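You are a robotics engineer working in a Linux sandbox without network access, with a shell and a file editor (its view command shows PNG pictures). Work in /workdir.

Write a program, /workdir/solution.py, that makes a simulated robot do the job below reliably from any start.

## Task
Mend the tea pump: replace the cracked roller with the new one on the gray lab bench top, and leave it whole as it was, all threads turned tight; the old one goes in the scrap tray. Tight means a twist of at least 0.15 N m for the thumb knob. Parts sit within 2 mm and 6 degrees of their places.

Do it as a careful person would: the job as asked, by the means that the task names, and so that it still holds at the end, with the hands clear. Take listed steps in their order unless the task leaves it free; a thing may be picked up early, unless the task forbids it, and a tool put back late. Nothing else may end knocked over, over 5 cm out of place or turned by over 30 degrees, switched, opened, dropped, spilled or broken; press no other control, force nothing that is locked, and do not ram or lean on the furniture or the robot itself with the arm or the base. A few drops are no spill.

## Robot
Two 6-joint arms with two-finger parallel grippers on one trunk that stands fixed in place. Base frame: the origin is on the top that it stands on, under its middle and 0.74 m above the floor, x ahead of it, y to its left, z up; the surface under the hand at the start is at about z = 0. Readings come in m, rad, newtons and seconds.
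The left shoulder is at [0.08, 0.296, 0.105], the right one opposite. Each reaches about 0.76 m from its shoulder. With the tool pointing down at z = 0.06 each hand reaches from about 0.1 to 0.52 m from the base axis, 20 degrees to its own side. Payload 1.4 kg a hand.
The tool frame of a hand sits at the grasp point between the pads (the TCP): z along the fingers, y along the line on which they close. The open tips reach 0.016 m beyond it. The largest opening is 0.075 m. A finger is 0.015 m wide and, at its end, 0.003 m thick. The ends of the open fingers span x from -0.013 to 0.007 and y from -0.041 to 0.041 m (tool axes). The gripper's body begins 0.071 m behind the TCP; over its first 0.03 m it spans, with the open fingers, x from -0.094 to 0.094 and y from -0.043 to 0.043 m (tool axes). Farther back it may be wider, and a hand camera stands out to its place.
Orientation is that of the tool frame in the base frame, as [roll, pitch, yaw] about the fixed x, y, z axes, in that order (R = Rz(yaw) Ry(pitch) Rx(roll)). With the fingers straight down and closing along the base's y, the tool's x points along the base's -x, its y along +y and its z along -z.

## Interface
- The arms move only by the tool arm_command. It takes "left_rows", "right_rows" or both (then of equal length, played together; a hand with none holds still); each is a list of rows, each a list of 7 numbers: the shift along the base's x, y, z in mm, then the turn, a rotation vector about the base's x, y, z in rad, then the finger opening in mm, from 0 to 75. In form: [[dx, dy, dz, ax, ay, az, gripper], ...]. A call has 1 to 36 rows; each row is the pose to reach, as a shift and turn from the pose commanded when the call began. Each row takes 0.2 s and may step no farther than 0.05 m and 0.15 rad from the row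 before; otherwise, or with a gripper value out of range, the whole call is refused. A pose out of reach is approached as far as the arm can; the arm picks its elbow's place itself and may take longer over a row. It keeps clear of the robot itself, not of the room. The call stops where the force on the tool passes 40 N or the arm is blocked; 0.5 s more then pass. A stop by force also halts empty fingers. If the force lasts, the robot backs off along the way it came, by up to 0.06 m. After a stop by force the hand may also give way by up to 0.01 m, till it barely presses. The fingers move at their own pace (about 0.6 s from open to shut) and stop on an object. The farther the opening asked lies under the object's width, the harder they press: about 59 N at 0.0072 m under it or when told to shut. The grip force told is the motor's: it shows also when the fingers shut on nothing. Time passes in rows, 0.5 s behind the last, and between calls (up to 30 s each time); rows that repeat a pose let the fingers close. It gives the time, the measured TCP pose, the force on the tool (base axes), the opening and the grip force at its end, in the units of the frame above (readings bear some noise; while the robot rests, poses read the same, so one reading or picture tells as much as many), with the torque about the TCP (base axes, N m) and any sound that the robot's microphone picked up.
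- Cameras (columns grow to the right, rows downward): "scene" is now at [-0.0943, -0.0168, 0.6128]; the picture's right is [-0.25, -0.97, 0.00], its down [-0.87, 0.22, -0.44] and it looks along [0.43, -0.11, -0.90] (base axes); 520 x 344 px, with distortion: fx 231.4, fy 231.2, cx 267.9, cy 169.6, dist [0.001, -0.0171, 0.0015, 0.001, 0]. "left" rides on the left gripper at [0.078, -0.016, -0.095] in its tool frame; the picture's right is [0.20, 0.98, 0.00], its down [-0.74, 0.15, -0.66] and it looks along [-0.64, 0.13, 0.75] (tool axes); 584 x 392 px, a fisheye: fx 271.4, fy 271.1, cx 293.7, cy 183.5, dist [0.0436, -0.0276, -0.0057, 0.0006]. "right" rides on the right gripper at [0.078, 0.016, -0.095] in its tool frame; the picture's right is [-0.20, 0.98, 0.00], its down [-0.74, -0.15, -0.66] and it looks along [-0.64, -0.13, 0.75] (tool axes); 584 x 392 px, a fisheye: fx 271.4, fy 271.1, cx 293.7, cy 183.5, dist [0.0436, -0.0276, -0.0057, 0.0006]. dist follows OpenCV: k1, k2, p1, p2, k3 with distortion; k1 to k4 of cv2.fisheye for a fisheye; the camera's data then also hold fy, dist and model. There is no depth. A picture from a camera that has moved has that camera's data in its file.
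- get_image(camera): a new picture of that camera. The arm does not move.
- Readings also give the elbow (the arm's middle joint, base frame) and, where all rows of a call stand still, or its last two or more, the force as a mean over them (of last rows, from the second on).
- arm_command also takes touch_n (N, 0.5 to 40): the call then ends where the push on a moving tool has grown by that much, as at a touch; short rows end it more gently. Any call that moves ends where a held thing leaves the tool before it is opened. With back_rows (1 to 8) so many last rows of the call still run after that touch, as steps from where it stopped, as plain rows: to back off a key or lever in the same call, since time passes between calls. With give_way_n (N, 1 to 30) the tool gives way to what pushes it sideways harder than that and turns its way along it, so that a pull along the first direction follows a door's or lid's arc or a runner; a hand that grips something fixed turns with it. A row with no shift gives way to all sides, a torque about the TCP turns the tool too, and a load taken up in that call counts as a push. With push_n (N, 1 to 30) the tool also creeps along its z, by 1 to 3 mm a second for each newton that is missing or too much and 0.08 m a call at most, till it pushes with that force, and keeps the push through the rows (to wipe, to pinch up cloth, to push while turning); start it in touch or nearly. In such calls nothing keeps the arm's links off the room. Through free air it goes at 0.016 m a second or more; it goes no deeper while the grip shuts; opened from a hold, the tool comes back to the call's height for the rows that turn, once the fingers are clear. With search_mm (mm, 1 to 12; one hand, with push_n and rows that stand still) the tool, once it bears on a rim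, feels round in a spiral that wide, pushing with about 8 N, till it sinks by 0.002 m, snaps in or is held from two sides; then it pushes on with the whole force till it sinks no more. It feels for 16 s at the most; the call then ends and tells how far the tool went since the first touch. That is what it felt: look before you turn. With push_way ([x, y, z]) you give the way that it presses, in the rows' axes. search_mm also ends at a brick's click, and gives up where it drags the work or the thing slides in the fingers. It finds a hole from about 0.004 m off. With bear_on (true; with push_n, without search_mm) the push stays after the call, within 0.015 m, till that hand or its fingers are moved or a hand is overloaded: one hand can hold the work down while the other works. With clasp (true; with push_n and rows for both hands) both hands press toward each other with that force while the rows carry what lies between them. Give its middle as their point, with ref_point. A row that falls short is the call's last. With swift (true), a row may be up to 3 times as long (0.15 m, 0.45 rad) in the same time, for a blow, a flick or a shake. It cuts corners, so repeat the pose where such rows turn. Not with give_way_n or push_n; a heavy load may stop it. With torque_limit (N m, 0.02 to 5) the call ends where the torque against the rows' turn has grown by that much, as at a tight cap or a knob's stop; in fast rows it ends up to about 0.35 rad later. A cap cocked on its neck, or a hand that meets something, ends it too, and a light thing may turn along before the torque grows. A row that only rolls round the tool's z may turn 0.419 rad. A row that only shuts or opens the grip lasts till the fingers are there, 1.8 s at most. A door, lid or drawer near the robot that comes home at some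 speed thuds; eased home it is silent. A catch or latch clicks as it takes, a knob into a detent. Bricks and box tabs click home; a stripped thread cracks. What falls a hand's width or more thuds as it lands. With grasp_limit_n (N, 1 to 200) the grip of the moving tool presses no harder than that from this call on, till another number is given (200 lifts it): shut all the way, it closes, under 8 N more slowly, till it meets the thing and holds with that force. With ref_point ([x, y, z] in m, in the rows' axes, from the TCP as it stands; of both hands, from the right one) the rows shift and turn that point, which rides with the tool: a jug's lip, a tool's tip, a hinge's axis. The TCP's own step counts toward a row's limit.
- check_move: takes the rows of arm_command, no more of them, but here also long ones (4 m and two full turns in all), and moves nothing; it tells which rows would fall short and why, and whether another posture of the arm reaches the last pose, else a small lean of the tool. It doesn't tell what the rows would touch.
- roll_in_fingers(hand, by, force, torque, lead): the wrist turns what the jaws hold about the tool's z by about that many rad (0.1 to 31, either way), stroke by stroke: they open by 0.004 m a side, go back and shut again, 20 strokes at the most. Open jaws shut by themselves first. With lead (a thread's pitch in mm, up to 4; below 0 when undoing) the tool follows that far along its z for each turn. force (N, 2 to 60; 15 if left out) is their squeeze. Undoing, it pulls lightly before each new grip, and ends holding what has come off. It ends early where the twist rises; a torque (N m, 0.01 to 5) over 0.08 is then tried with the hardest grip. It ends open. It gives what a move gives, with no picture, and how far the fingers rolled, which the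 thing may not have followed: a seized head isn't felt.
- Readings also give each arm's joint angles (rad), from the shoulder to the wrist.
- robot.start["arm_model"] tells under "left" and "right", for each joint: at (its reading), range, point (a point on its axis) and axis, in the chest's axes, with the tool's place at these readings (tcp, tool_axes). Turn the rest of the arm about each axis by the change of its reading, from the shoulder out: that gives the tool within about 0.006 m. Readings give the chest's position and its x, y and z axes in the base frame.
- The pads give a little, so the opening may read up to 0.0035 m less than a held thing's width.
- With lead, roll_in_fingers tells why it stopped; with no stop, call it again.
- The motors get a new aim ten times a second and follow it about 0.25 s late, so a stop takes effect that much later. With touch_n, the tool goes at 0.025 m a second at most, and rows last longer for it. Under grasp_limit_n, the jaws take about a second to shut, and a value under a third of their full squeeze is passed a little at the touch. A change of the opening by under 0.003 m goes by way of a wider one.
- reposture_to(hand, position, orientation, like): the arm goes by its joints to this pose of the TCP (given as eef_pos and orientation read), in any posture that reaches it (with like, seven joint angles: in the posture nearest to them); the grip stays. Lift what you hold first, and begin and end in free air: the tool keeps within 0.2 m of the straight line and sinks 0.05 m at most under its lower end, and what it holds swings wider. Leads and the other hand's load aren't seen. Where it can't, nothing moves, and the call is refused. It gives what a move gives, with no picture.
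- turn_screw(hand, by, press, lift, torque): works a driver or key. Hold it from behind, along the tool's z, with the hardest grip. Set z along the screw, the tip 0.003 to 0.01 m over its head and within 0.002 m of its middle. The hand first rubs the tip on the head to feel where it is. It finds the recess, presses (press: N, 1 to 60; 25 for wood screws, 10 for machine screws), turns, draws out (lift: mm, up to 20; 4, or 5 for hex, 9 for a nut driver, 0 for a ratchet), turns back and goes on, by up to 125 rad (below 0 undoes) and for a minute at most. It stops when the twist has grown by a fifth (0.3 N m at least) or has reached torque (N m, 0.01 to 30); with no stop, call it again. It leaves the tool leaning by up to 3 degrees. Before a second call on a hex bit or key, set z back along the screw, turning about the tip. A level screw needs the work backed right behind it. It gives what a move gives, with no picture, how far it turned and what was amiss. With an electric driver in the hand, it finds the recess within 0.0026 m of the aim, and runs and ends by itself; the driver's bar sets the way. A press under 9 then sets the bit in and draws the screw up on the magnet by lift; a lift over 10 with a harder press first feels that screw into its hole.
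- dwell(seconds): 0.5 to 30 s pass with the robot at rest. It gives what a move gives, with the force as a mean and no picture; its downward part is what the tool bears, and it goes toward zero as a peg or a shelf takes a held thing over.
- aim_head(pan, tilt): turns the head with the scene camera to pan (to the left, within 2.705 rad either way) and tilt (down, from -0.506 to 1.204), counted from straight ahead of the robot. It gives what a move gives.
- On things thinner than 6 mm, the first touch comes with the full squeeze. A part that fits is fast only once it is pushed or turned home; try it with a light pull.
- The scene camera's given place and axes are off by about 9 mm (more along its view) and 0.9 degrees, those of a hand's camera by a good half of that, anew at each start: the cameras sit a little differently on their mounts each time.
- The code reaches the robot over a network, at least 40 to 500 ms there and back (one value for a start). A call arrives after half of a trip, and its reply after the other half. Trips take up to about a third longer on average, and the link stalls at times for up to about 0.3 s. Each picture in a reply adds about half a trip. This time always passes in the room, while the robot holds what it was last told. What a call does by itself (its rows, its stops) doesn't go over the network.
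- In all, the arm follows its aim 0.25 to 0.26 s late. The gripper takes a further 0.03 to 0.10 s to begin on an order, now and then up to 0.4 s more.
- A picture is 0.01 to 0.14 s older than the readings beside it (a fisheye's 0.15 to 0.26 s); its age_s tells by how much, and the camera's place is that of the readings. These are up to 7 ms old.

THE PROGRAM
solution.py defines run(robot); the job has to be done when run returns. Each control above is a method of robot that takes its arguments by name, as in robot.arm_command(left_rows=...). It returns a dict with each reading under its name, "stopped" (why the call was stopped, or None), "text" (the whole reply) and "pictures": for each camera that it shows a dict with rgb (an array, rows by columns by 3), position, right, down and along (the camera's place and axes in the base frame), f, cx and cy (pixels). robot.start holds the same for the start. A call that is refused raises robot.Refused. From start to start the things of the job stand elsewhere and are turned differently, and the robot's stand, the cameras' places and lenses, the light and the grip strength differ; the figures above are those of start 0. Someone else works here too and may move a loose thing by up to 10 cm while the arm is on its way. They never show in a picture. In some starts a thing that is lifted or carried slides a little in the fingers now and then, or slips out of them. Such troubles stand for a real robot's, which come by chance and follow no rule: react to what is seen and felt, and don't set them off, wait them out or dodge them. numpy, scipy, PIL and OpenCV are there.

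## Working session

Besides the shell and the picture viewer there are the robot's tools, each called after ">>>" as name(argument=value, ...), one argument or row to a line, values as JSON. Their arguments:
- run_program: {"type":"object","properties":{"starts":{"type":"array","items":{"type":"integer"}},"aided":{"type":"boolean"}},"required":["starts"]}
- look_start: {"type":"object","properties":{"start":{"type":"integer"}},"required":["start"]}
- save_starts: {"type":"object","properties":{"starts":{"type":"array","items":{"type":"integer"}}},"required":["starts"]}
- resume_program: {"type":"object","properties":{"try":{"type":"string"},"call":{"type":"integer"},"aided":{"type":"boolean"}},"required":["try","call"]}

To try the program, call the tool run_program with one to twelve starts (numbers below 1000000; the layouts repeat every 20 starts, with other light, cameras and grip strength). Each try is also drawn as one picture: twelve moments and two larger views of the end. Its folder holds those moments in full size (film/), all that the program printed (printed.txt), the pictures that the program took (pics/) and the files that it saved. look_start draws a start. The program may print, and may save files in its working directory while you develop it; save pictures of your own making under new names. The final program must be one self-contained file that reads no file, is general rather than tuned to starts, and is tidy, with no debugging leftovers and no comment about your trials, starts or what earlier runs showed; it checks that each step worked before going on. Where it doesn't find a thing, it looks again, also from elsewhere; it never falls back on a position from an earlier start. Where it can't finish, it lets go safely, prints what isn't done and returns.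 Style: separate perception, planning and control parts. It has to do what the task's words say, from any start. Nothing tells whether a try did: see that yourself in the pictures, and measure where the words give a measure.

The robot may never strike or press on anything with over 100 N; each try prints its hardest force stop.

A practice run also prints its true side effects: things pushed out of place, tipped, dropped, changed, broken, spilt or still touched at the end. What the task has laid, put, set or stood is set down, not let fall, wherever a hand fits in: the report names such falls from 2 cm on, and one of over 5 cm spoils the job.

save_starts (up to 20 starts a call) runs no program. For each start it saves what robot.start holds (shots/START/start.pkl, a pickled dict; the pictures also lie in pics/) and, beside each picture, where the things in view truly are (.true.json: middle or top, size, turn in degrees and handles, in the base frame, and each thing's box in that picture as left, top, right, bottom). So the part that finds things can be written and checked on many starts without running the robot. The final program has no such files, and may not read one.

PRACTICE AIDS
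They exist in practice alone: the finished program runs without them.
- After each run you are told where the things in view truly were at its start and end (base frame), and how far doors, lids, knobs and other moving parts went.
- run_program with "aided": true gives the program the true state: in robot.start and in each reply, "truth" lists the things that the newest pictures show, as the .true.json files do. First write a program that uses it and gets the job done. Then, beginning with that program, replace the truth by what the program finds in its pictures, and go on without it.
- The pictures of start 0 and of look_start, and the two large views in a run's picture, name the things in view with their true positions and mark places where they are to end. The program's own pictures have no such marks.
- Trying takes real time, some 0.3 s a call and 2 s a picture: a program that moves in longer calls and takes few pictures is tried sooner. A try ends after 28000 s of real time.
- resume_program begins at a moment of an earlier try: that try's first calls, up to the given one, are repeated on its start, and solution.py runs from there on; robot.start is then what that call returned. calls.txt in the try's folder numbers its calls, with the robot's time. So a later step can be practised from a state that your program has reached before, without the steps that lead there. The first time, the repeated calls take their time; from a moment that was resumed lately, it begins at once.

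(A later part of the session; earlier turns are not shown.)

```bash
cd /workdir && ls . src dev runs && wc -l src/*.py && cat solution.py && cat dev/build.sh && cat dev/devtools.py
```

```text
.:
dev
pics
runs
shots
solution.py
src
start0
v

dev:
__pycache__
ba.py
ba0.py
ba2.py
build.sh
devtools.py
ex.py
f1.py
f2.py
fake.py
fp.py
held.py
k1.py
k2.py
k3.py
kin.py
lib.py
m1.pkl
m1.py
m2.pkl
m2.py
mont.py
rl.py
sc.py
truth.py
vis0.py

runs:
002_start1
003_start0
004_start8
005_start0
006_start0
007_start0

src:
10_geometry.py
20_catalogue.py
30_perception.py
35_finding.py
40_kinematics.py
50_planning.py
60_hand.py
70_job.py
  245 src/10_geometry.py
  132 src/20_catalogue.py
  261 src/30_perception.py
  127 src/35_finding.py
  135 src/40_kinematics.py
  107 src/50_planning.py
  225 src/60_hand.py
  282 src/70_job.py
 1514 total
import sys; sys.path.insert(0,'/workdir/dev')
from lib import *
from devtools import save_state, load_state
import time
def run(robot):
    robot=DEV.wrap(robot); m=Mechanic(robot); w=m.workplace
    def step(name,f,*a):
        t=time.process_time(); DEV.say('=====',name,m.link.readings['time_s']); r=f(*a); save_state(m,name); DEV.say('cpu',time.process_time()-t); return r
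    try:
        step('survey',m.survey)
        for i,p in enumerate([*w.knobs,w.bridge,w.collar,w.disc]): step(f'remove{i}',m.remove,p)
        c=step('cracked',m.cracked_roller); w.new_roller.seat=c.seat
        step('scrap',m.scrap,c)
        for i,p in enumerate([w.new_roller,w.disc,w.collar,w.bridge,*w.knobs]): step(f'fit{i}',m.fit,p)
    except Mishap as e:
        print('MISHAP',e); save_state(m,'end')
#!/bin/bash
# dev library = all sources with the DEV lines
cd /workdir; (echo "from devtools import DEV"; cat src/*.py) > dev/lib.py
import numpy as np, cv2, os, pickle, sys
from scipy.spatial.transform import Rotation
np.set_printoptions(suppress=True,linewidth=170,precision=2)
class Dev:
    def __init__(s): s.calls=0; s.pics=0; s.on=False; s.log=[]; s.n=0; s.quiet=False; s.t=0
    def tw(s,a,b):
        d=np.linalg.inv(a)@b; return np.r_[d[:3,3],np.degrees(Rotation.from_matrix(d[:3,:3]).as_rotvec())].round(2)
    def say(s,*a):
        if not s.quiet: print(f'[{s.calls}]',*[round(float(x),2) if isinstance(x,(float,np.floating)) else x for x in a])
    def fit(s,view,body,res):
        if not hasattr(view,'fits'): view.fits=[]; view.call=s.calls
        view.fits.append((res.debug[0].pixels,res.debug[1]))
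        if s.on:
            os.makedirs('ov',exist_ok=True); cv2.imwrite(f'ov/{view.call:04d}.jpg',s.draw(view)[...,::-1],[1,92])
    def draw(s,view,crop=None,z=2):
        crop=crop or (0,0,view.rgb.shape[1],view.rgb.shape[0])
        im=cv2.resize(view.rgb[crop[1]:crop[3],crop[0]:crop[2]].astype(np.uint8),None,fx=z,fy=z,interpolation=cv2.INTER_CUBIC)
        for px,ws in getattr(view,'fits',[]):
            for u,w in zip(px,ws):
                p=((u+0.5-crop[:2])*z-0.5); cv2.circle(im,(int(round(p[0])),int(round(p[1]))),1,(0,255,0) if w>0.15 else (255,0,255),-1)
        return im
    def true(s,body):
        if not hasattr(s,'truth') or not hasattr(s,'P'): return ''
        n={'new roller':'roller','bridge':'bearing bridge'}.get(body.name,body.name)
        c=[((np.array(t['centre'])*1000-s.P).round(0),t['yaw'],t['tilt']) for t in s.truth if t['name']==n and 'centre' in t]
        if not c: return 'unseen'
        c=min(c,key=lambda e:np.linalg.norm(e[0]-body.pose[:3,3])); return f'TRUE {c[0]} {c[1]} {c[2]}'
    def keep(s,name,obj):
        if s.on: os.makedirs('st',exist_ok=True); pickle.dump(obj,open(f'st/{s.calls:04d}_{name}.pkl','wb'))
    def wrap(s,robot):
        s.on=True; s.calls=0; s.log=[]
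        for t in robot.start.get('truth') or []:
            if t['name']=='bearing bridge' and not hasattr(s,'P'): s.P=np.array(t['centre'])*[1000,1000,0]
        class W:
            start=robot.start; Refused=robot.Refused
            def __getattr__(self,n):
                if n.startswith('__'): raise AttributeError(n)
                def f(**k):
                    r=getattr(robot,n)(**k); s.calls+=1
                    os.makedirs('raw',exist_ok=True)
                    if r.get('pictures'): pickle.dump(r,open(f'raw/{s.calls:04d}.pkl','wb'))
                    else:
                        with open('raw/moves.pkl','ab') as o: pickle.dump((s.calls,n,k,r),o)
                    if r.get('truth'): s.truth=r['truth']
                    extra=[l for l in r['text'].split('\n') if not l.startswith(('time_s','left_','right_','chest','head pan','taken','left joints','right joints'))]
                    if extra: s.say('   TEXT',n,' | '.join(extra))
                    return r
                return f
        return W()
DEV=Dev()
def tile(ims,out,cols=2):
    while len(ims)%cols: ims=ims+[ims[0]*0]
    cv2.imwrite(out,np.vstack([np.hstack(ims[i:i+cols]) for i in range(0,len(ims),cols)])[...,::-1])
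def save_state(m,name):
    r=m.link.robot; m.link.robot=None; rd=m.link.readings; m.link.readings={k:v for k,v in rd.items() if k!='pictures'}
    DEV.keep(name,(m,getattr(DEV,'P',None))); m.link.robot=r; m.link.readings=rd
def load_state(path,robot):
    m,P=pickle.load(open(path,'rb')); m.link.robot=robot
    if P is not None: DEV.P=P
    return m
```

```bash
cd /workdir && cat src/10_geometry.py src/20_catalogue.py
```

```text
import copy
import functools
import itertools
from dataclasses import dataclass, replace

import cv2
import numpy as np
from scipy import ndimage
from scipy.spatial.transform import Rotation


# ======================================================================================
# Geometry (mm and rad; a pose is a 4 x 4 matrix, a twist is a shift and then a turn)
# ======================================================================================

DEG = np.pi / 180
UP = np.array([0.0, 0.0, 1.0])


def make_pose(position=(0, 0, 0), turn=(0, 0, 0)):
    pose = np.eye(4)
    pose[:3, :3] = cv2.Rodrigues(np.array(turn, float))[0]
    pose[:3, 3] = position
    return pose


def upright(x, y, z, yaw=0.0):
    return make_pose((x, y, z), (0, 0, yaw))


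def inverse(pose):
    result = np.eye(4)
    result[:3, :3] = pose[:3, :3].T
    result[:3, 3] = -pose[:3, :3].T @ pose[:3, 3]
    return result


def apply(pose, points):
    return np.asarray(points, float) @ pose[:3, :3].T + pose[:3, 3]


def turn_vector(matrix):
    return Rotation.from_matrix(matrix).as_rotvec()


def twisted(pose, twist):
    """The pose moved by a twist given in its own axes."""
    return pose @ make_pose(twist[:3], twist[3:])


def twist_between(start, end):
    step = inverse(start) @ end
    return np.r_[step[:3, 3], turn_vector(step[:3, :3])]


def shifted(pose, shift):
    return make_pose(shift) @ pose


def raised(pose, height):
    return shifted(pose, height * UP)


def yaw_of(pose):
    return np.arctan2(pose[1, 0], pose[0, 0])


def heading(yaw):
    return np.array([np.cos(yaw), np.sin(yaw), 0.0])


def wrap(angle, period=2 * np.pi):
    return (angle + period / 2) % period - period / 2


def unit(vectors):
    return vectors / np.maximum(np.linalg.norm(vectors, axis=-1, keepdims=True), 1e-12)


def tilt_of(pose):
    return np.arccos(np.clip(pose[2, 2], -1, 1))


def apart(first, second):
    """The distance between two poses, seen from above."""
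    return np.linalg.norm(first[:2, 3] - second[:2, 3])


def level_grid(centre, radius, cell, height=0.0):
    """A square of points on a level plane, as rows (along y) by columns (along x) by 3."""
    steps = cell * np.arange(-int(radius / cell), int(radius / cell) + 1)
    x, y = np.meshgrid(centre[0] + steps, centre[1] + steps)
    return np.dstack([x, y, np.full_like(x, height)])


def spread(*sigmas):
    """A covariance of independent values."""
    return np.diag(np.square(np.array(sigmas, float)))


def carried(covariance, pose):
    """The covariance of a frame's twist, in the axes of a body that rides in it at this pose."""
    back = pose[:3, :3].T
    adjoint = np.block([[back, -back @ np.cross(np.eye(3), pose[:3, 3])], [np.zeros((3, 3)), back]])
    return adjoint @ covariance @ adjoint.T


# ======================================================================================
# Shapes
# ======================================================================================

class Box:
    """A block with rounded edges, aligned with the axes of its body."""

    def __init__(self, colour, low, high, bevel=0.0, traced=True):
        self.colour, self.bevel, self.traced = colour, bevel, traced
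        self.low, self.high = np.array(low, float), np.array(high, float)
        self.foot, self.top = low[2], high[2]

    def beside(self, points):
        """How far each point lies outside the solid, seen from above."""
        beyond = np.maximum(self.low[:2] - points[..., :2], points[..., :2] - self.high[:2])
        return np.linalg.norm(np.maximum(beyond, 0), axis=-1) + np.minimum(beyond.max(-1), 0)

    def corners(self):
        return np.array(list(itertools.product(*zip(self.low, self.high))))

    def distance(self, eye, rays):
        """How far each ray runs before it meets the solid."""
        rays = np.where(np.abs(rays) < 1e-9, 1e-9, rays)
        first, second = (self.low - eye) / rays, (self.high - eye) / rays
        enter, leave = np.minimum(first, second).max(1), np.maximum(first, second).min(1)
        return np.where((enter < leave) & (enter > 0), enter, np.inf)

    def outline(self, eye):
        """Points on the silhouette, their tangents and their outward normals."""
        corners = np.array([self.low + self.bevel, self.high - self.bevel])
        faces_eye = np.array([eye < corners[0], eye > corners[1]])
        points, tangents = [], []
        for along, first, second in ((0, 1, 2), (1, 2, 0), (2, 0, 1)):
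            count = int((self.high[along] - self.low[along]) / 3.3)
            for i, j in itertools.product((0, 1), repeat=2):
                if faces_eye[i, first] != faces_eye[j, second]:
                    line = np.zeros((count, 3))
                    line[:, along] = np.linspace(*corners[:, along], count + 2)[1:-1]
                    line[:, first], line[:, second] = corners[i, first], corners[j, second]
                    points.append(line)
                    tangents.append(np.tile(np.eye(3)[along], (count, 1)))
        points, tangents = np.concatenate(points), np.concatenate(tangents)
        normals = outward_normals(eye, points, tangents, points - corners.mean(0))
        return points + self.bevel * normals, tangents, normals


class Cylinder:
    """A round solid along the z axis of its body."""

    def __init__(self, colour, radius, foot, top, centre=(0, 0), bevel=0.0, traced=True):
        self.colour, self.bevel, self.traced = colour, bevel, traced
        self.radius, self.foot, self.top = radius, foot, top
        self.centre = np.array(centre, float)

    def beside(self, points):
        return np.linalg.norm(points[..., :2] - self.centre, axis=-1) - self.radius

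    def corners(self):
        return np.array([(*(self.centre + self.radius * heading(angle)[:2]), height)
                         for angle in np.arange(16) * np.pi / 8 for height in (self.foot, self.top)])

    def distance(self, eye, rays):
        offset, flat = eye[:2] - self.centre, rays[:, :2]
        square = np.maximum((flat ** 2).sum(1), 1e-12)
        middle = -(flat @ offset) / square
        chord = middle ** 2 - (offset @ offset - self.radius ** 2) / square
        half = np.sqrt(np.maximum(chord, 0))
        slope = np.where(np.abs(rays[:, 2]) < 1e-9, 1e-9, rays[:, 2])
        first, second = (self.foot - eye[2]) / slope, (self.top - eye[2]) / slope
        enter = np.maximum(middle - half, np.minimum(first, second))
        leave = np.minimum(middle + half, np.maximum(first, second))
        return np.where((chord > 0) & (enter <= leave) & (enter > 0), enter, np.inf)

    def outline(self, eye):
        radius, foot, top = self.radius - self.bevel, self.foot + self.bevel, self.top - self.bevel
        toward = eye[:2] - self.centre
        angles = np.linspace(0, 2 * np.pi, 12 + 3 * int(self.radius + 0.5), endpoint=False)
        radial = np.c_[np.cos(angles), np.sin(angles)]
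        wall_seen = radial @ toward > radius
        points, tangents = [], []
        for height, end_seen in ((top, eye[2] > top), (foot, eye[2] < foot)):
            rim = radial[wall_seen != end_seen]
            points.append(np.c_[self.centre + radius * rim, np.full(len(rim), height)])
            tangents.append(np.c_[-rim[:, 1], rim[:, 0], np.zeros(len(rim))])
        if wall_seen.any():
            heights = np.linspace(foot, top, int((self.top - self.foot) / 2.3) + 2)[1:-1]
            for side in (-1, 1):
                angle = np.arctan2(toward[1], toward[0]) + side * np.arccos(radius / np.hypot(*toward))
                spot = self.centre + radius * np.array([np.cos(angle), np.sin(angle)])
                points.append(np.c_[np.tile(spot, (len(heights), 1)), heights])
                tangents.append(np.tile(UP, (len(heights), 1)))
        points, tangents = np.concatenate(points), np.concatenate(tangents)
        normals = outward_normals(eye, points, tangents, points - np.r_[self.centre, (foot + top) / 2])
        return points + self.bevel * normals, tangents, normals


class Circle:
    """A round mark on a level face, such as the mouth of a hole. It hides nothing."""

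    traced = True

    def __init__(self, colour, radius, height, centre=(0, 0), bevel=0.0, arc=(0, 2 * np.pi)):
        self.colour, self.radius, self.height, self.bevel = colour, radius, height, bevel
        self.centre, self.arc = np.array(centre, float), arc

    def distance(self, eye, rays):
        return np.full(len(rays), np.inf)

    def outline(self, eye):
        angles = np.linspace(*self.arc, 12 + 6 * int(self.radius / 4), endpoint=False)
        radial = np.c_[np.cos(angles), np.sin(angles), np.zeros(len(angles))]
        points = np.r_[self.centre, self.height] + self.radius * radial
        tangents = np.cross(UP, radial)
        normals = outward_normals(eye, points, tangents, radial)
        return points + self.bevel * normals, tangents, normals


class Ridge:
    """A straight silhouette edge, with a point of the solid that lies behind it."""

    traced = True

    def __init__(self, colour, start, end, inside, count):
        self.colour, self.count = colour, count
        self.start, self.end, self.inside = (np.array(point, float) for point in (start, end, inside))

    def distance(self, eye, rays):
        return np.full(len(rays), np.inf)

    def outline(self, eye):
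        points = np.linspace(self.start, self.end, self.count + 2)[1:-1]
        tangents = np.tile(unit(self.end - self.start), (self.count, 1))
        return points, tangents, outward_normals(eye, points, tangents, points - self.inside)


def outward_normals(eye, points, tangents, outward):
    normals = unit(np.cross(tangents, points - eye))
    return normals * np.sign((normals * outward).sum(1))[:, None]


# ======================================================================================
# The pump and the hand. The world's origin is on the bench under the pump's shaft, x runs
# toward its hose wall, y along its bridge. A part's origin is the middle of its underside.
# ======================================================================================

@dataclass(eq=False)
class Body:
    """Solids that move as one. A body is recognised by the top face of its first solid."""

    solids: list
    pose: np.ndarray = None
    name: str = ""
    period: float = 0.0  # the turn after which it looks the same; 0 if it is round

    def holes(self):
        return [solid for solid in self.solids if solid.colour == "hole"]

    def bulk(self):
        return [solid for solid in self.solids if not isinstance(solid, Circle)]

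    def clearance(self, points):
        """How far each world point is from the body."""
        local = apply(inverse(self.pose), points)
        return np.min([np.maximum(solid.beside(local), np.maximum(solid.foot - local[..., 2], local[..., 2] - solid.top))
                       for solid in self.bulk()], axis=0)

    def at(self, pose):
        return replace(self, pose=pose)


@dataclass(eq=False)
class Part(Body):
    width: float = 0.0  # between the fingers
    pinch: float = 0.0  # the height at which it is gripped
    tips: tuple = ()  # the heights of the tips over which it is threaded
    threaded: bool = False
    seat: np.ndarray = None  # its pose in the whole pump

    @property
    def height(self):
        return self.solids[0].top

    @property
    def gape(self):
        """The opening with which the fingers pass round it."""
        return self.width + 12

    def on_pump(self):
        return self.seat is not None and apart(self.pose, self.seat) < 4

    def seated_at(self, spot, height):
        return replace(self, pose=upright(*spot, height), seat=upright(*spot, height))


STUDS = [(0.0, 56.0), (0.0, -56.0)]
PINS = [(19 * np.cos(angle), 19 * np.sin(angle)) for angle in (np.pi, np.pi / 3, -np.pi / 3)]
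SHAFT = (0.0, 0.0)
STUD_TIP, SHAFT_TIP, PIN_TIP = 125.0, 116.5, 97.5
ROLLER_SEAT, DISC_SEAT, COLLAR_SEAT, BRIDGE_SEAT, KNOB_SEAT = 65.0, 89.0, 97.0, 108.0, 116.0
THREAD_LENGTH, THREAD_PITCH = 5.0, 0.8
TRAY_FLOOR = 4.0

PUMP = Body([
    Box("blue", (-45.6, -67.75, 52.4), (61.9, 67.75, 60), bevel=1.25),
    Box("blue", (52.4, -43.9, 54), (62, 43.9, 82), bevel=0.4),
    Box("wood", (-59.6, -84.7, 0), (74.7, 84.7, 12.1), bevel=1.2),
    Box("wood", (-38, -65, 10), (54, 65, 52), traced=False),
    Cylinder("blue", 43, 58, 73.5, traced=False),
    Circle("wood", 35.25, 75.15, bevel=-0.5, arc=(np.pi / 2, 1.5 * np.pi)),
    *[Cylinder("steel", 7, 58, BRIDGE_SEAT, stud, traced=False) for stud in STUDS],
    *[Cylinder("steel", 2.5, 58, STUD_TIP, stud, traced=False) for stud in STUDS],
    *[Cylinder("steel", 2.5, 58, PIN_TIP, pin, traced=False) for pin in PINS],
    Cylinder("steel", 3, 58, SHAFT_TIP, traced=False),
], np.eye(4), "pump", 2 * np.pi)

TRAY = Body([Box("yellow", (-40, -55, 0), (40, 55, 25), bevel=2.0)], None, "scrap tray", np.pi)

MAST = Body([Cylinder("mast", 54, 0, 50), Cylinder("mast", 38, 50, 100), Cylinder("mast", 22, 100, 600)])
RESTING_HAND = Body([Box("hand", (-95, -45, -250), (100, 45, 16))])

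KNOB = Part([Cylinder("black", 11.93, 3.9, 14, bevel=1.0), Cylinder("black", 7, 0, 4, traced=False),
             Circle("bore", 2.6, 14)], None, "thumb knob", 0.0, 24, 7.0, (STUD_TIP,), True)
BRIDGE = Part([Box("metal", (-16, -68, 0), (16, 68, 8), bevel=0.3),
               *[Circle("hole", 3.85, 8, spot) for spot in (SHAFT, *STUDS)]],
              None, "bridge", np.pi, 32, 5.0, (STUD_TIP, SHAFT_TIP))
COLLAR = Part([Cylinder("red", 11, 0, 10.5, bevel=0.5), Circle("hole", 3.4, 10.5)],
              None, "shaft collar", 0.0, 22, 6.0, (SHAFT_TIP,))
DISC = Part([Cylinder("yellow", 27, 0, 8, bevel=0.2), Circle("hole", 3.5, 8),
             *[Circle("hole", 3.1, 8, pin) for pin in PINS]],
            None, "rotor disc", 2 * np.pi / 3, 54, 5.3, (SHAFT_TIP, PIN_TIP))
ROLLER = Part([Cylinder("white", 9, 0, 24, bevel=0.5), Circle("hole", 3.1, 24)],
              None, "new roller", 0.0, 18, 18.5, (PIN_TIP,))
CRACKED = replace(ROLLER, solids=[Cylinder("brown", 9, 0, 24, bevel=0.5), *ROLLER.holes()], name="cracked roller")

FINGER_CORNERS = np.array([(-50.26, 2.2, -35.0), (-6.94, -0.25, 13.67), (5.62, 0.4, 16.11),
                           (6.2, 2.79, 14.63), (6.27, 7.51, -12.38), (6.15, 23.53, -50.69)])
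FINGER_PIECES = [
    np.vstack([FINGER_CORNERS[1:5], [(6.2, 0, -12.4), (-30, 1, -12.4), (-30, 7.5, -12.4)]]),
    np.vstack([FINGER_CORNERS[[0, 4, 5]], [(6.2, 0, -12.4), (-30, 1, -12.4), (6, 0, -72), (6, 26, -72), (6, 27, -55),
                                           (-80, 2, -70)]]),
]
PALM = np.array([(x, y, z) for x, z in ((8, -66), (8, -100)) for y in np.linspace(-60, 60, 7)])
TIP_REACH = 15.5
PINCH = np.array([0.0, 0.0, TIP_REACH - 4])


def on_finger(points, sign, opening):
    """Points of one finger, in tool axes."""
    return (np.asarray(points, float) + (0, opening / 2, 0)) * (1, sign, 1)


def finger_outline(opening):
    ridges = []
    for sign in (-1, 1):
        corners, inside = on_finger(FINGER_CORNERS, sign, opening), on_finger((-3, 3, -20), sign, opening)
        for start, end, count in zip(corners, corners[1:], (24, 5, 1, 12, 20)):
            ridges.append(Ridge("black", start, end, inside, count))
    return ridges


@functools.lru_cache
def hand_skin(opening):
    """Points all over the fingers, the gripper's body and its camera, in tool axes."""
    finger = []
    for depth in (*np.arange(TIP_REACH, -20, -3.0), *np.arange(-24, -70, -8.0)):
        back = -7 - 0.89 * (TIP_REACH - depth)
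        thickness = np.interp(depth, (-70, -50.7, -12.4, TIP_REACH), (27, 23.5, 7.5, 2.8))
        finger += [(x, y, depth) for x in np.linspace(back, 6.2, 3 - int(back / 4)) for y in (0, thickness)]
    body = itertools.product(np.linspace(-94, 100, 16), np.linspace(-45, 45, 8), (-68, -100, -140))
    return np.vstack([on_finger(finger, -1, opening), on_finger(finger, 1, opening), list(body)])
```

```bash
cd /workdir && cat src/30_perception.py src/35_finding.py
```

```text
# ======================================================================================
# Perception: pictures and the fitting of outlines
# ======================================================================================

PROFILE_STEP = 0.5
TRIAL_TWISTS = np.vstack([np.zeros(6), np.random.default_rng(0).standard_normal((3000, 6))])


def ramp(values, low, high):
    return np.clip((values - low) / (high - low), 0, 1)


def sample(image, pixels):
    columns, rows = pixels[..., 0].astype(np.float32), pixels[..., 1].astype(np.float32)
    return cv2.remap(image.astype(np.float32, copy=False), columns, rows, cv2.INTER_LINEAR, borderMode=cv2.BORDER_REPLICATE)


class View:
    """One picture with its lens, the camera's pose and how well each pixel matches each colour."""

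    def __init__(self, picture):
        self.rgb = np.asarray(picture["rgb"], np.float32)
        self.focal = np.array([picture["f"], picture.get("fy", picture["f"])])
        self.centre = np.array([picture["cx"], picture["cy"]])
        self.fisheye = picture.get("model") == "fisheye"
        self.distortion = np.array(picture.get("dist", np.zeros(5)), float)
        axes = np.array([picture["right"], picture["down"], picture["along"]]).T
        self.pose = make_pose(np.array(picture["position"]) * 1000, turn_vector(axes))
        self.usable = np.zeros(self.rgb.shape[:2], np.uint8)
        self.usable[3:-3, 3:-3] = 1
        if self.fisheye:
            rows, columns = np.indices(self.usable.shape)
            self.usable[np.hypot(columns - self.centre[0], rows - self.centre[1]) > 1.04 * self.focal[0]] = 0
        self._classify_colours()
        self.fits, self.call = [], DEV.calls  #DEV

    def _classify_colours(self):
        """Colours are judged against the gray bench, which takes out cast and exposure."""
        logs = np.log(cv2.GaussianBlur(self.rgb, (0, 0), 0.8) + 8)
        bright = logs[::3, ::3].reshape(-1, 3)
        bright = bright[bright.max(1) < np.log(255)]
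        bright = bright[bright[:, 1] > np.percentile(bright[:, 1], 90) - 0.6]
        tints = bright - bright[:, 1:2]
        cast = np.median(tints, 0)
        for _ in range(3):
            gap = np.abs(tints - cast).max(1)
            gray = gap <= max(0.05, np.percentile(gap, 20))
            cast = np.median(tints[gray], 0)
        logs = logs - cast
        self.light = logs.mean(2) - np.median(bright[gray, 1])
        self.warmth, self.redness = logs[..., 0] - logs[..., 2], logs[..., 0] - logs[..., 1]
        self.colours = {
            "blue": ramp(-self.warmth, 0.15, 0.5),
            "wood": ramp(self.warmth, 0.12, 0.35),
            "yellow": ramp(self.warmth - 1.5 * self.redness, 0.4, 0.8),
            "red": ramp(2 * self.redness - self.warmth, 0.25, 0.6) * ramp(self.redness, 0.3, 0.6),
            "black": ramp(-self.light, 0.3, 1.7) * ramp(np.abs(self.warmth), 0.45, 0.25),
        }

    def gray(self):
        return ramp(np.abs(self.warmth), 0.3, 0.15) * ramp(np.abs(self.redness), 0.2, 0.1)

    def match(self, colour):
        """How well each pixel matches the top face of a thing of that colour."""
        if colour in ("white", "metal"):
            levels = np.clip(80 * self.light + 180, 0, 255).astype(np.uint8)
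            return ramp(levels - cv2.medianBlur(levels, 61).astype(np.float32), 3, 16) * self.gray()
        if colour == "brown":
            return ramp(self.redness, 0.3, 0.42) * ramp(self.warmth - self.redness, 0.15, 0.3)
        if colour == "black":
            return ramp(self.colours["black"], 0.1, 0.4)
        return self.colours[colour]

    def bare(self):
        """Which pixels look like the bare bench: gray, neither dark nor patterned."""
        rough = cv2.morphologyEx(self.light.astype(np.float32), cv2.MORPH_GRADIENT, np.ones((3, 3)))
        return (self.gray() > 0.9) & (rough < 0.11) & (np.abs(self.light + 0.2) < 0.5) & (self.usable > 0)

    def project(self, points):
        """Pixels of world points."""
        local = apply(inverse(self.pose), points)
        if self.fisheye:
            radius = np.maximum(np.hypot(local[..., 0], local[..., 1]), 1e-9)
            flat = local[..., :2] * (self._fisheye_radius(np.arctan2(radius, local[..., 2])) / radius)[..., None]
        else:
            k1, k2, p1, p2, k3 = self.distortion
            x, y = np.moveaxis(np.clip(local[..., :2] / np.maximum(local[..., 2:], 1e-3), -1.4, 1.4), -1, 0)
            square = x * x + y * y
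            gain = 1 + square * (k1 + square * (k2 + square * k3))
            flat = np.stack([x * gain + 2 * p1 * x * y + p2 * (square + 2 * x * x),
                             y * gain + 2 * p2 * x * y + p1 * (square + 2 * y * y)], -1)
        return flat * self.focal + self.centre

    def _fisheye_radius(self, angle):
        return angle * np.polyval(np.r_[self.distortion[3::-1], 1], np.minimum(angle, 1.3) ** 2)

    def sees(self, points):
        return sample(self.usable, self.project(np.atleast_2d(points))[None])[0] > 0.5

    def hide(self, points, margin):
        """Marks the convex hull of world points as hidden."""
        hull = cv2.convexHull(np.round(self.project(points)).astype(np.int32))
        cv2.fillConvexPoly(self.usable, hull, 0)
        cv2.polylines(self.usable, [hull], True, 0, 2 * margin + 1)

    def moved(self, move):
        view = copy.copy(self)
        view.pose = move @ self.pose
        return view

    def without(self, bodies, margin=3):
        """The same view with these bodies masked out."""
        view = copy.copy(self)
        view.usable = self.usable.copy()
        for body in bodies:
            for solid in body.bulk():
                view.hide(apply(body.pose, solid.corners()), margin)
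        return view

    def hide_hand(self, tool, opening):
        for sign, piece in itertools.product((-1, 1), FINGER_PIECES):
            self.hide(apply(tool, on_finger(piece, sign, opening)), 2)
        self.hide(apply(tool, PALM), 4)


@dataclass
class Edges:
    """The visible outline of a body: points in its own axes, and how they lie in the picture."""

    points: np.ndarray
    pixels: np.ndarray
    normals: np.ndarray
    colours: np.ndarray
    index: np.ndarray


@dataclass
class Fit:
    pose: np.ndarray
    covariance: np.ndarray
    matched: int = 0
    traced: int = 0

    @property
    def support(self):
        return self.matched / max(self.traced, 1)


def cast_rays(bodies, eye, rays):
    """How far each ray runs to each solid, and the solids' colours; the bench comes last."""
    hits = []
    for body in bodies:
        into = inverse(body.pose)
        hits += [solid.distance(apply(into, eye), rays @ into[:3, :3].T) for solid in body.solids]
    colours = [solid.colour for body in bodies for solid in body.solids]
    return np.array(hits + [np.full(len(rays), 1e5)]), np.array(colours + ["bench"])


def trace(view, body, others):
    """The outline points of a body that are in sight and border on another colour."""
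    eye = apply(inverse(body.pose), view.pose[:3, 3])
    outlines = [(number, solid.outline(eye)) for number, solid in enumerate(body.solids) if solid.traced]
    points, tangents, outward = (np.concatenate([outline[k] for _, outline in outlines]) for k in range(3))
    owner = np.concatenate([np.full(len(outline[0]), number) for number, outline in outlines])
    depth = np.linalg.norm(points - eye, axis=1)
    keep = np.ones(len(points), bool)
    for side in (-2.0, 0.0, 2.5):
        rays = unit(points + outward * (side * depth / view.focal[0])[:, None] - eye)
        hits, colours = cast_rays((body, *others), view.pose[:3, 3], rays @ body.pose[:3, :3].T)
        hits[owner, np.arange(len(points))] = np.inf
        keep &= hits.min(0) > depth - 1 - 1.5 * abs(side)
    behind = colours[hits.argmin(0)]
    keep &= (behind != colours[owner]) & (behind != "steel") & view.sees(apply(body.pose, points))
    pixels = view.project(apply(body.pose, points))
    along = unit(view.project(apply(body.pose, points + 0.1 * tangents)) - pixels)
    normals = np.c_[-along[:, 1], along[:, 0]]
    normals *= np.sign((normals * (view.project(apply(body.pose, points + 0.1 * outward)) - pixels)).sum(1))[:, None]
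    return Edges(points[keep], pixels[keep], normals[keep], colours[owner][keep], np.nonzero(keep)[0])


def edge_profiles(view, edges, steps):
    """Across each outline point: the picture's gradient, and how much it looks like that edge."""
    pixels = edges.pixels[:, None] + steps[None, :, None] * edges.normals[:, None]
    along = edges.normals[:, None, ::-1] * (1, -1)
    rgb = sum(sample(view.rgb, pixels + side * along) for side in (-1, 0, 1)) / 3
    slope = ndimage.gaussian_filter1d(rgb, 0.7 / PROFILE_STEP, axis=1, order=1) / PROFILE_STEP
    gradient = np.linalg.norm(slope, axis=2)
    score = gradient / (gradient + 3 + 0.06 * rgb.mean(2))
    for colour in set(edges.colours) & set(view.colours):
        rows = edges.colours == colour
        match = sample(view.colours[colour], pixels[rows])
        fall = -ndimage.gaussian_filter1d(match, 1.5 / PROFILE_STEP, axis=1, order=1) / PROFILE_STEP
        score[rows] *= ramp(fall, 0.01, 0.1)
    return gradient, score * sample(view.usable, pixels)


def edge_jacobian(view, pose, edges):
    """Pixels that each outline point moves outward for a unit of each twist of the body."""
    columns = []
    for twist in np.diag([0.01] * 3 + [1e-4] * 3):
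        moved = view.project(apply(twisted(pose, twist), edges.points))
        columns.append(((moved - edges.pixels) * edges.normals).sum(1) / twist.sum())
    return np.array(columns).T


def best_trial(score, jacobian, covariance, reach):
    """Of many twists drawn from the covariance, the one that puts most outline points on edges."""
    trials = TRIAL_TWISTS @ np.linalg.cholesky(covariance).T
    trials *= min(1.3, reach / 2.5 / np.std(trials[:200] @ jacobian.T))
    smooth = ndimage.gaussian_filter1d(score, reach / 12 / PROFILE_STEP, axis=1)
    smooth[:, [0, -1]] = 0
    places = np.clip(np.round((trials @ jacobian.T + reach) / PROFILE_STEP).astype(int), 0, score.shape[1] - 1)
    return trials[smooth[np.arange(len(jacobian)), places].sum(1).argmax()]


def fit_outline(view, body, covariance, others=(), reaches=(12, 5, 4), start=None):
    """Moves a body, within the covariance of its twist, till its outline lies on the picture's edges."""
    prior = np.linalg.inv(covariance)
    result = Fit(body.pose if start is None else start, covariance)
    for reach in reaches:
        edges = trace(view, body.at(result.pose), others)
        if len(edges.points) < 8:
            return Fit(body.pose, covariance)
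        steps = np.arange(-reach, reach + 0.01, PROFILE_STEP)
        gradient, score = edge_profiles(view, edges, steps)
        jacobian = edge_jacobian(view, result.pose, edges)
        twist = best_trial(score, jacobian, covariance, reach) if reach > 8 else np.zeros(6)
        left, middle, right = gradient[:, :-2], gradient[:, 1:-1], gradient[:, 2:]
        peaks = score[:, 1:-1] * ((middle >= right) & (middle > left))
        places = steps[1:-1] + PROFILE_STEP * np.clip(
            0.5 * (left - right) / np.minimum(left - 2 * middle + right, -1e-6), -1, 1)
        rows, pull = np.arange(len(jacobian)), prior @ twist_between(result.pose, body.pose)
        for width in np.geomspace(reach / 4, max(reach / 12, 0.7), 6):
            gaps = (places - (jacobian @ twist)[:, None]) / width
            chosen = (peaks * np.exp(-gaps ** 2 / 4.5)).argmax(1)
            weights = peaks[rows, chosen] / (1 + gaps[rows, chosen] ** 2) ** 2
            information = (jacobian.T * weights) @ jacobian + prior
            twist = np.linalg.solve(information, (jacobian.T * weights) @ places[rows, chosen] + pull)
        result = Fit(twisted(result.pose, twist), np.linalg.inv(information), int((weights > 0.15).sum()), len(rows))
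        result.debug = (edges, weights, places[rows, chosen] - jacobian @ twist, peaks[rows, chosen])  #DEV
    DEV.fit(view, body, result)  #DEV
    return result


def match_colours(view, bodies, covariance, scales=(1.0, 0.35, 0.12)):
    """A rough search: the move of the bodies that best lays their colours on the picture's, and its score."""
    eye, move = view.pose[:3, 3], np.eye(4)
    for scale in scales:
        rays = unit(level_grid(move[:3, 3], 120, 7.0, 70).reshape(-1, 3) - eye)
        hits, colours = cast_rays([body.at(move @ body.pose) for body in bodies], eye, rays)
        points, colours = apply(inverse(move), eye + rays * hits.min(0)[:, None]), colours[hits.argmin(0)]
        trials = np.array([twisted(move, twist) for twist in scale * TRIAL_TWISTS[:1200] @ np.linalg.cholesky(covariance).T])
        scores = []
        for colour in (name for name in view.colours if (colours == name).sum() >= 6):
            moved = points[colours == colour] @ trials[:, :3, :3].transpose(0, 2, 1) + trials[:, None, :3, 3]
            scores.append(sample(view.match(colour) * view.usable, view.project(moved)).mean(1))
        scores = np.mean(scores, axis=0)
        move = trials[scores.argmax()]
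    return move, scores.max()


# ======================================================================================
# Perception: finding things on the bench
# ======================================================================================

CELL = 2.0
STANDING = spread(4, 4, 1.2, 0.3 * DEG, 0.3 * DEG, 5 * DEG)


def likely_poses(view, body, centre, radius, count=6):
    """Upright poses near a place at which the top face has its colour and its holes, the best first."""
    face = body.solids[0]
    cells = level_grid(centre, radius + 60, CELL, centre[2] + face.top)
    pixels = view.project(cells)
    seen = sample(view.usable, pixels)
    match, light = sample(view.match(face.colour), pixels) * seen, sample(view.light, pixels)
    ring = np.abs(np.linalg.norm(level_grid((0, 0), 6, CELL), axis=2) - 6) < 0.5
    pits = ramp(cv2.erode(light, ring.astype(np.uint8)) - light, 0, 0.2) * seen
    pits = cv2.GaussianBlur(cv2.dilate(pits, np.ones((3, 3))), (0, 0), 0.6)

    yaws = np.arange(0, max(body.period, DEG), (3 if body.holes() else 10) * DEG)
    best, best_yaw = np.zeros(seen.shape), np.zeros(seen.shape)
    for yaw in yaws:
        outside = face.beside(apply(upright(0, 0, 0, -yaw), level_grid((0, 0), 110, CELL)))
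        inner, outer = outside < -1, (outside > 3) & (outside < 11)
        score = cv2.filter2D(match, -1, inner / inner.sum() - outer / outer.sum())
        offsets = [apply(upright(0, 0, 0, yaw), (*hole.centre, 0))[1::-1] / CELL for hole in body.holes()]
        if offsets:
            score += 0.7 * np.min([ndimage.shift(pits, -np.round(offset), order=0) for offset in offsets], axis=0)
        best, best_yaw = np.maximum(best, score), np.where(score > best, yaw, best_yaw)

    best[np.linalg.norm(cells[..., :2] - np.asarray(centre)[:2], axis=2) > radius] = 0
    poses = []
    while len(poses) < count and best.max() > 0.15:
        peak = np.unravel_index(best.argmax(), best.shape)
        poses.append(upright(*cells[peak][:2], centre[2], best_yaw[peak]))
        DEV.scores = DEV.scores + [best.max()] if len(poses) > 1 else [best.max()]  #DEV
        best[np.linalg.norm(cells - cells[peak], axis=2) < 20] = 0
    return poses


def confirm(view, body, others, covariance=STANDING):
    """The body's pose as this view shows it, if it is about where it is thought to be."""
    fit = fit_outline(view, body, covariance, others, (10, 4, 3))
    DEV.say('confirm', body.name, fit.matched, fit.traced, DEV.tw(np.eye(4), fit.pose), DEV.true(body))  #DEV
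    return fit.pose if fit.matched >= 20 and fit.support > 0.6 else None


def find(view, body, centre, radius, others):
    """The pose of a body that stands within some way of a place, or None."""
    poses = likely_poses(view.without(others), body, centre, radius)
    return next((pose for pose in (confirm(view, body.at(guess), others) for guess in poses) if pose is not None), None)


def find_pump(view, bodies):
    """The pose of the robot's base in the world, from a view that is placed in the base frame; or None."""
    for guess in likely_poses(view, PUMP, (280, 0, 0), 330, count=15):
        base = make_pose(-guess[:3, 3])
        for _ in range(2):
            move, score = match_colours(view.moved(base), bodies, spread(14, 14, 0.1, 1e-4, 1e-4, 15 * DEG))
            base = inverse(move) @ base
        DEV.say('pump', score)  #DEV
        if score > 0.72:
            fit = fit_outline(view.moved(base), PUMP, spread(3, 3, 0.1, 1e-4, 1e-4, 3 * DEG), bodies[1:], (4, 3))
            return inverse(fit.pose) @ base
    return None


def sight_pump(view, covariance, others):
    """Fits the pump in a hand's view, first by its colours if it may lie far from where it is expected."""
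    if np.trace(covariance[3:, 3:]) < DEG ** 2:
        return fit_outline(view, PUMP, covariance, others, (10, 5, 4))
    start, _ = match_colours(view, [PUMP, *others], covariance)
    return fit_outline(view, PUMP, covariance, others, (20, 10, 5, 4), start)


def brownness(view, roller, others):
    """How much of what is in sight of a roller's top is brown; None if too little is in sight."""
    points = apply(roller.pose, [6 * heading(angle) + roller.height * UP for angle in np.arange(24) * 15 * DEG])
    eye = view.pose[:3, 3]
    hits, _ = cast_rays(others, eye, unit(points - eye))
    points = points[view.sees(points) & (hits.min(0) > np.linalg.norm(points - eye, axis=1))]
    return sample(view.match("brown"), view.project(points)[None]).mean() if len(points) >= 8 else None


class Workplace:
    """What is known of the bench: where the things of the job are, and where else it is bare."""

    CELL, RADIUS = 4.0, 560.0

    def __init__(self):
        self.knobs = [KNOB.seated_at(stud, KNOB_SEAT) for stud in STUDS]
        self.bridge = BRIDGE.seated_at(SHAFT, BRIDGE_SEAT)
        self.collar = COLLAR.seated_at(SHAFT, COLLAR_SEAT)
        self.disc = DISC.seated_at(SHAFT, DISC_SEAT)
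        self.rollers = [ROLLER.seated_at(pin, ROLLER_SEAT) for pin in PINS]
        self.new_roller, self.tray = replace(ROLLER), replace(TRAY)
        self.cells = level_grid((0, 0), self.RADIUS, self.CELL)
        self.bare = np.zeros(self.cells.shape[:2], bool)
        self.known = np.zeros_like(self.bare)
        self.clutter = np.zeros(self.bare.shape)

    def bodies(self, *left_out):
        every = (PUMP, *self.knobs, self.bridge, self.collar, self.disc, *self.rollers, self.new_roller, self.tray)
        return [body for body in every if body.pose is not None and body not in left_out]

    def in_tray(self, pose):
        return self.tray.pose is not None and self.tray.clearance(pose[:3, 3] + 8 * UP) < -8

    def map_bench(self, view):
        """Adds the bare bench in a view. Unknown things are taken to rise steeply from their edges."""
        pixels = view.project(self.cells)
        brush = np.linalg.norm(level_grid((0, 0), 14, self.CELL), axis=2) < 14
        patches = ndimage.binary_opening(sample(view.bare(), pixels) > 0.5, brush)
        self.bare |= ndimage.binary_propagation(self.CELL * ndimage.distance_transform_edt(patches) > 40, mask=patches)
        self.known |= sample(view.usable - view.without(self.bodies(), 5).usable, pixels) > 0.5
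        self.clutter = 3.5 * self.CELL * ndimage.distance_transform_edt(~self.bare) * ~self.known

    def look_up(self, grid, points):
        indices = np.round((points[..., :2] + self.RADIUS) / self.CELL).astype(int).clip(0, len(grid) - 1)
        return grid[indices[..., 1], indices[..., 0]]

    def room(self, *left_out):
        """For each cell, the distance to the nearest thing on the bench."""
        room = self.CELL * ndimage.distance_transform_edt(self.bare)
        return np.min([room] + [body.clearance(self.cells + 4 * UP) for body in self.bodies(*left_out)], axis=0)
```

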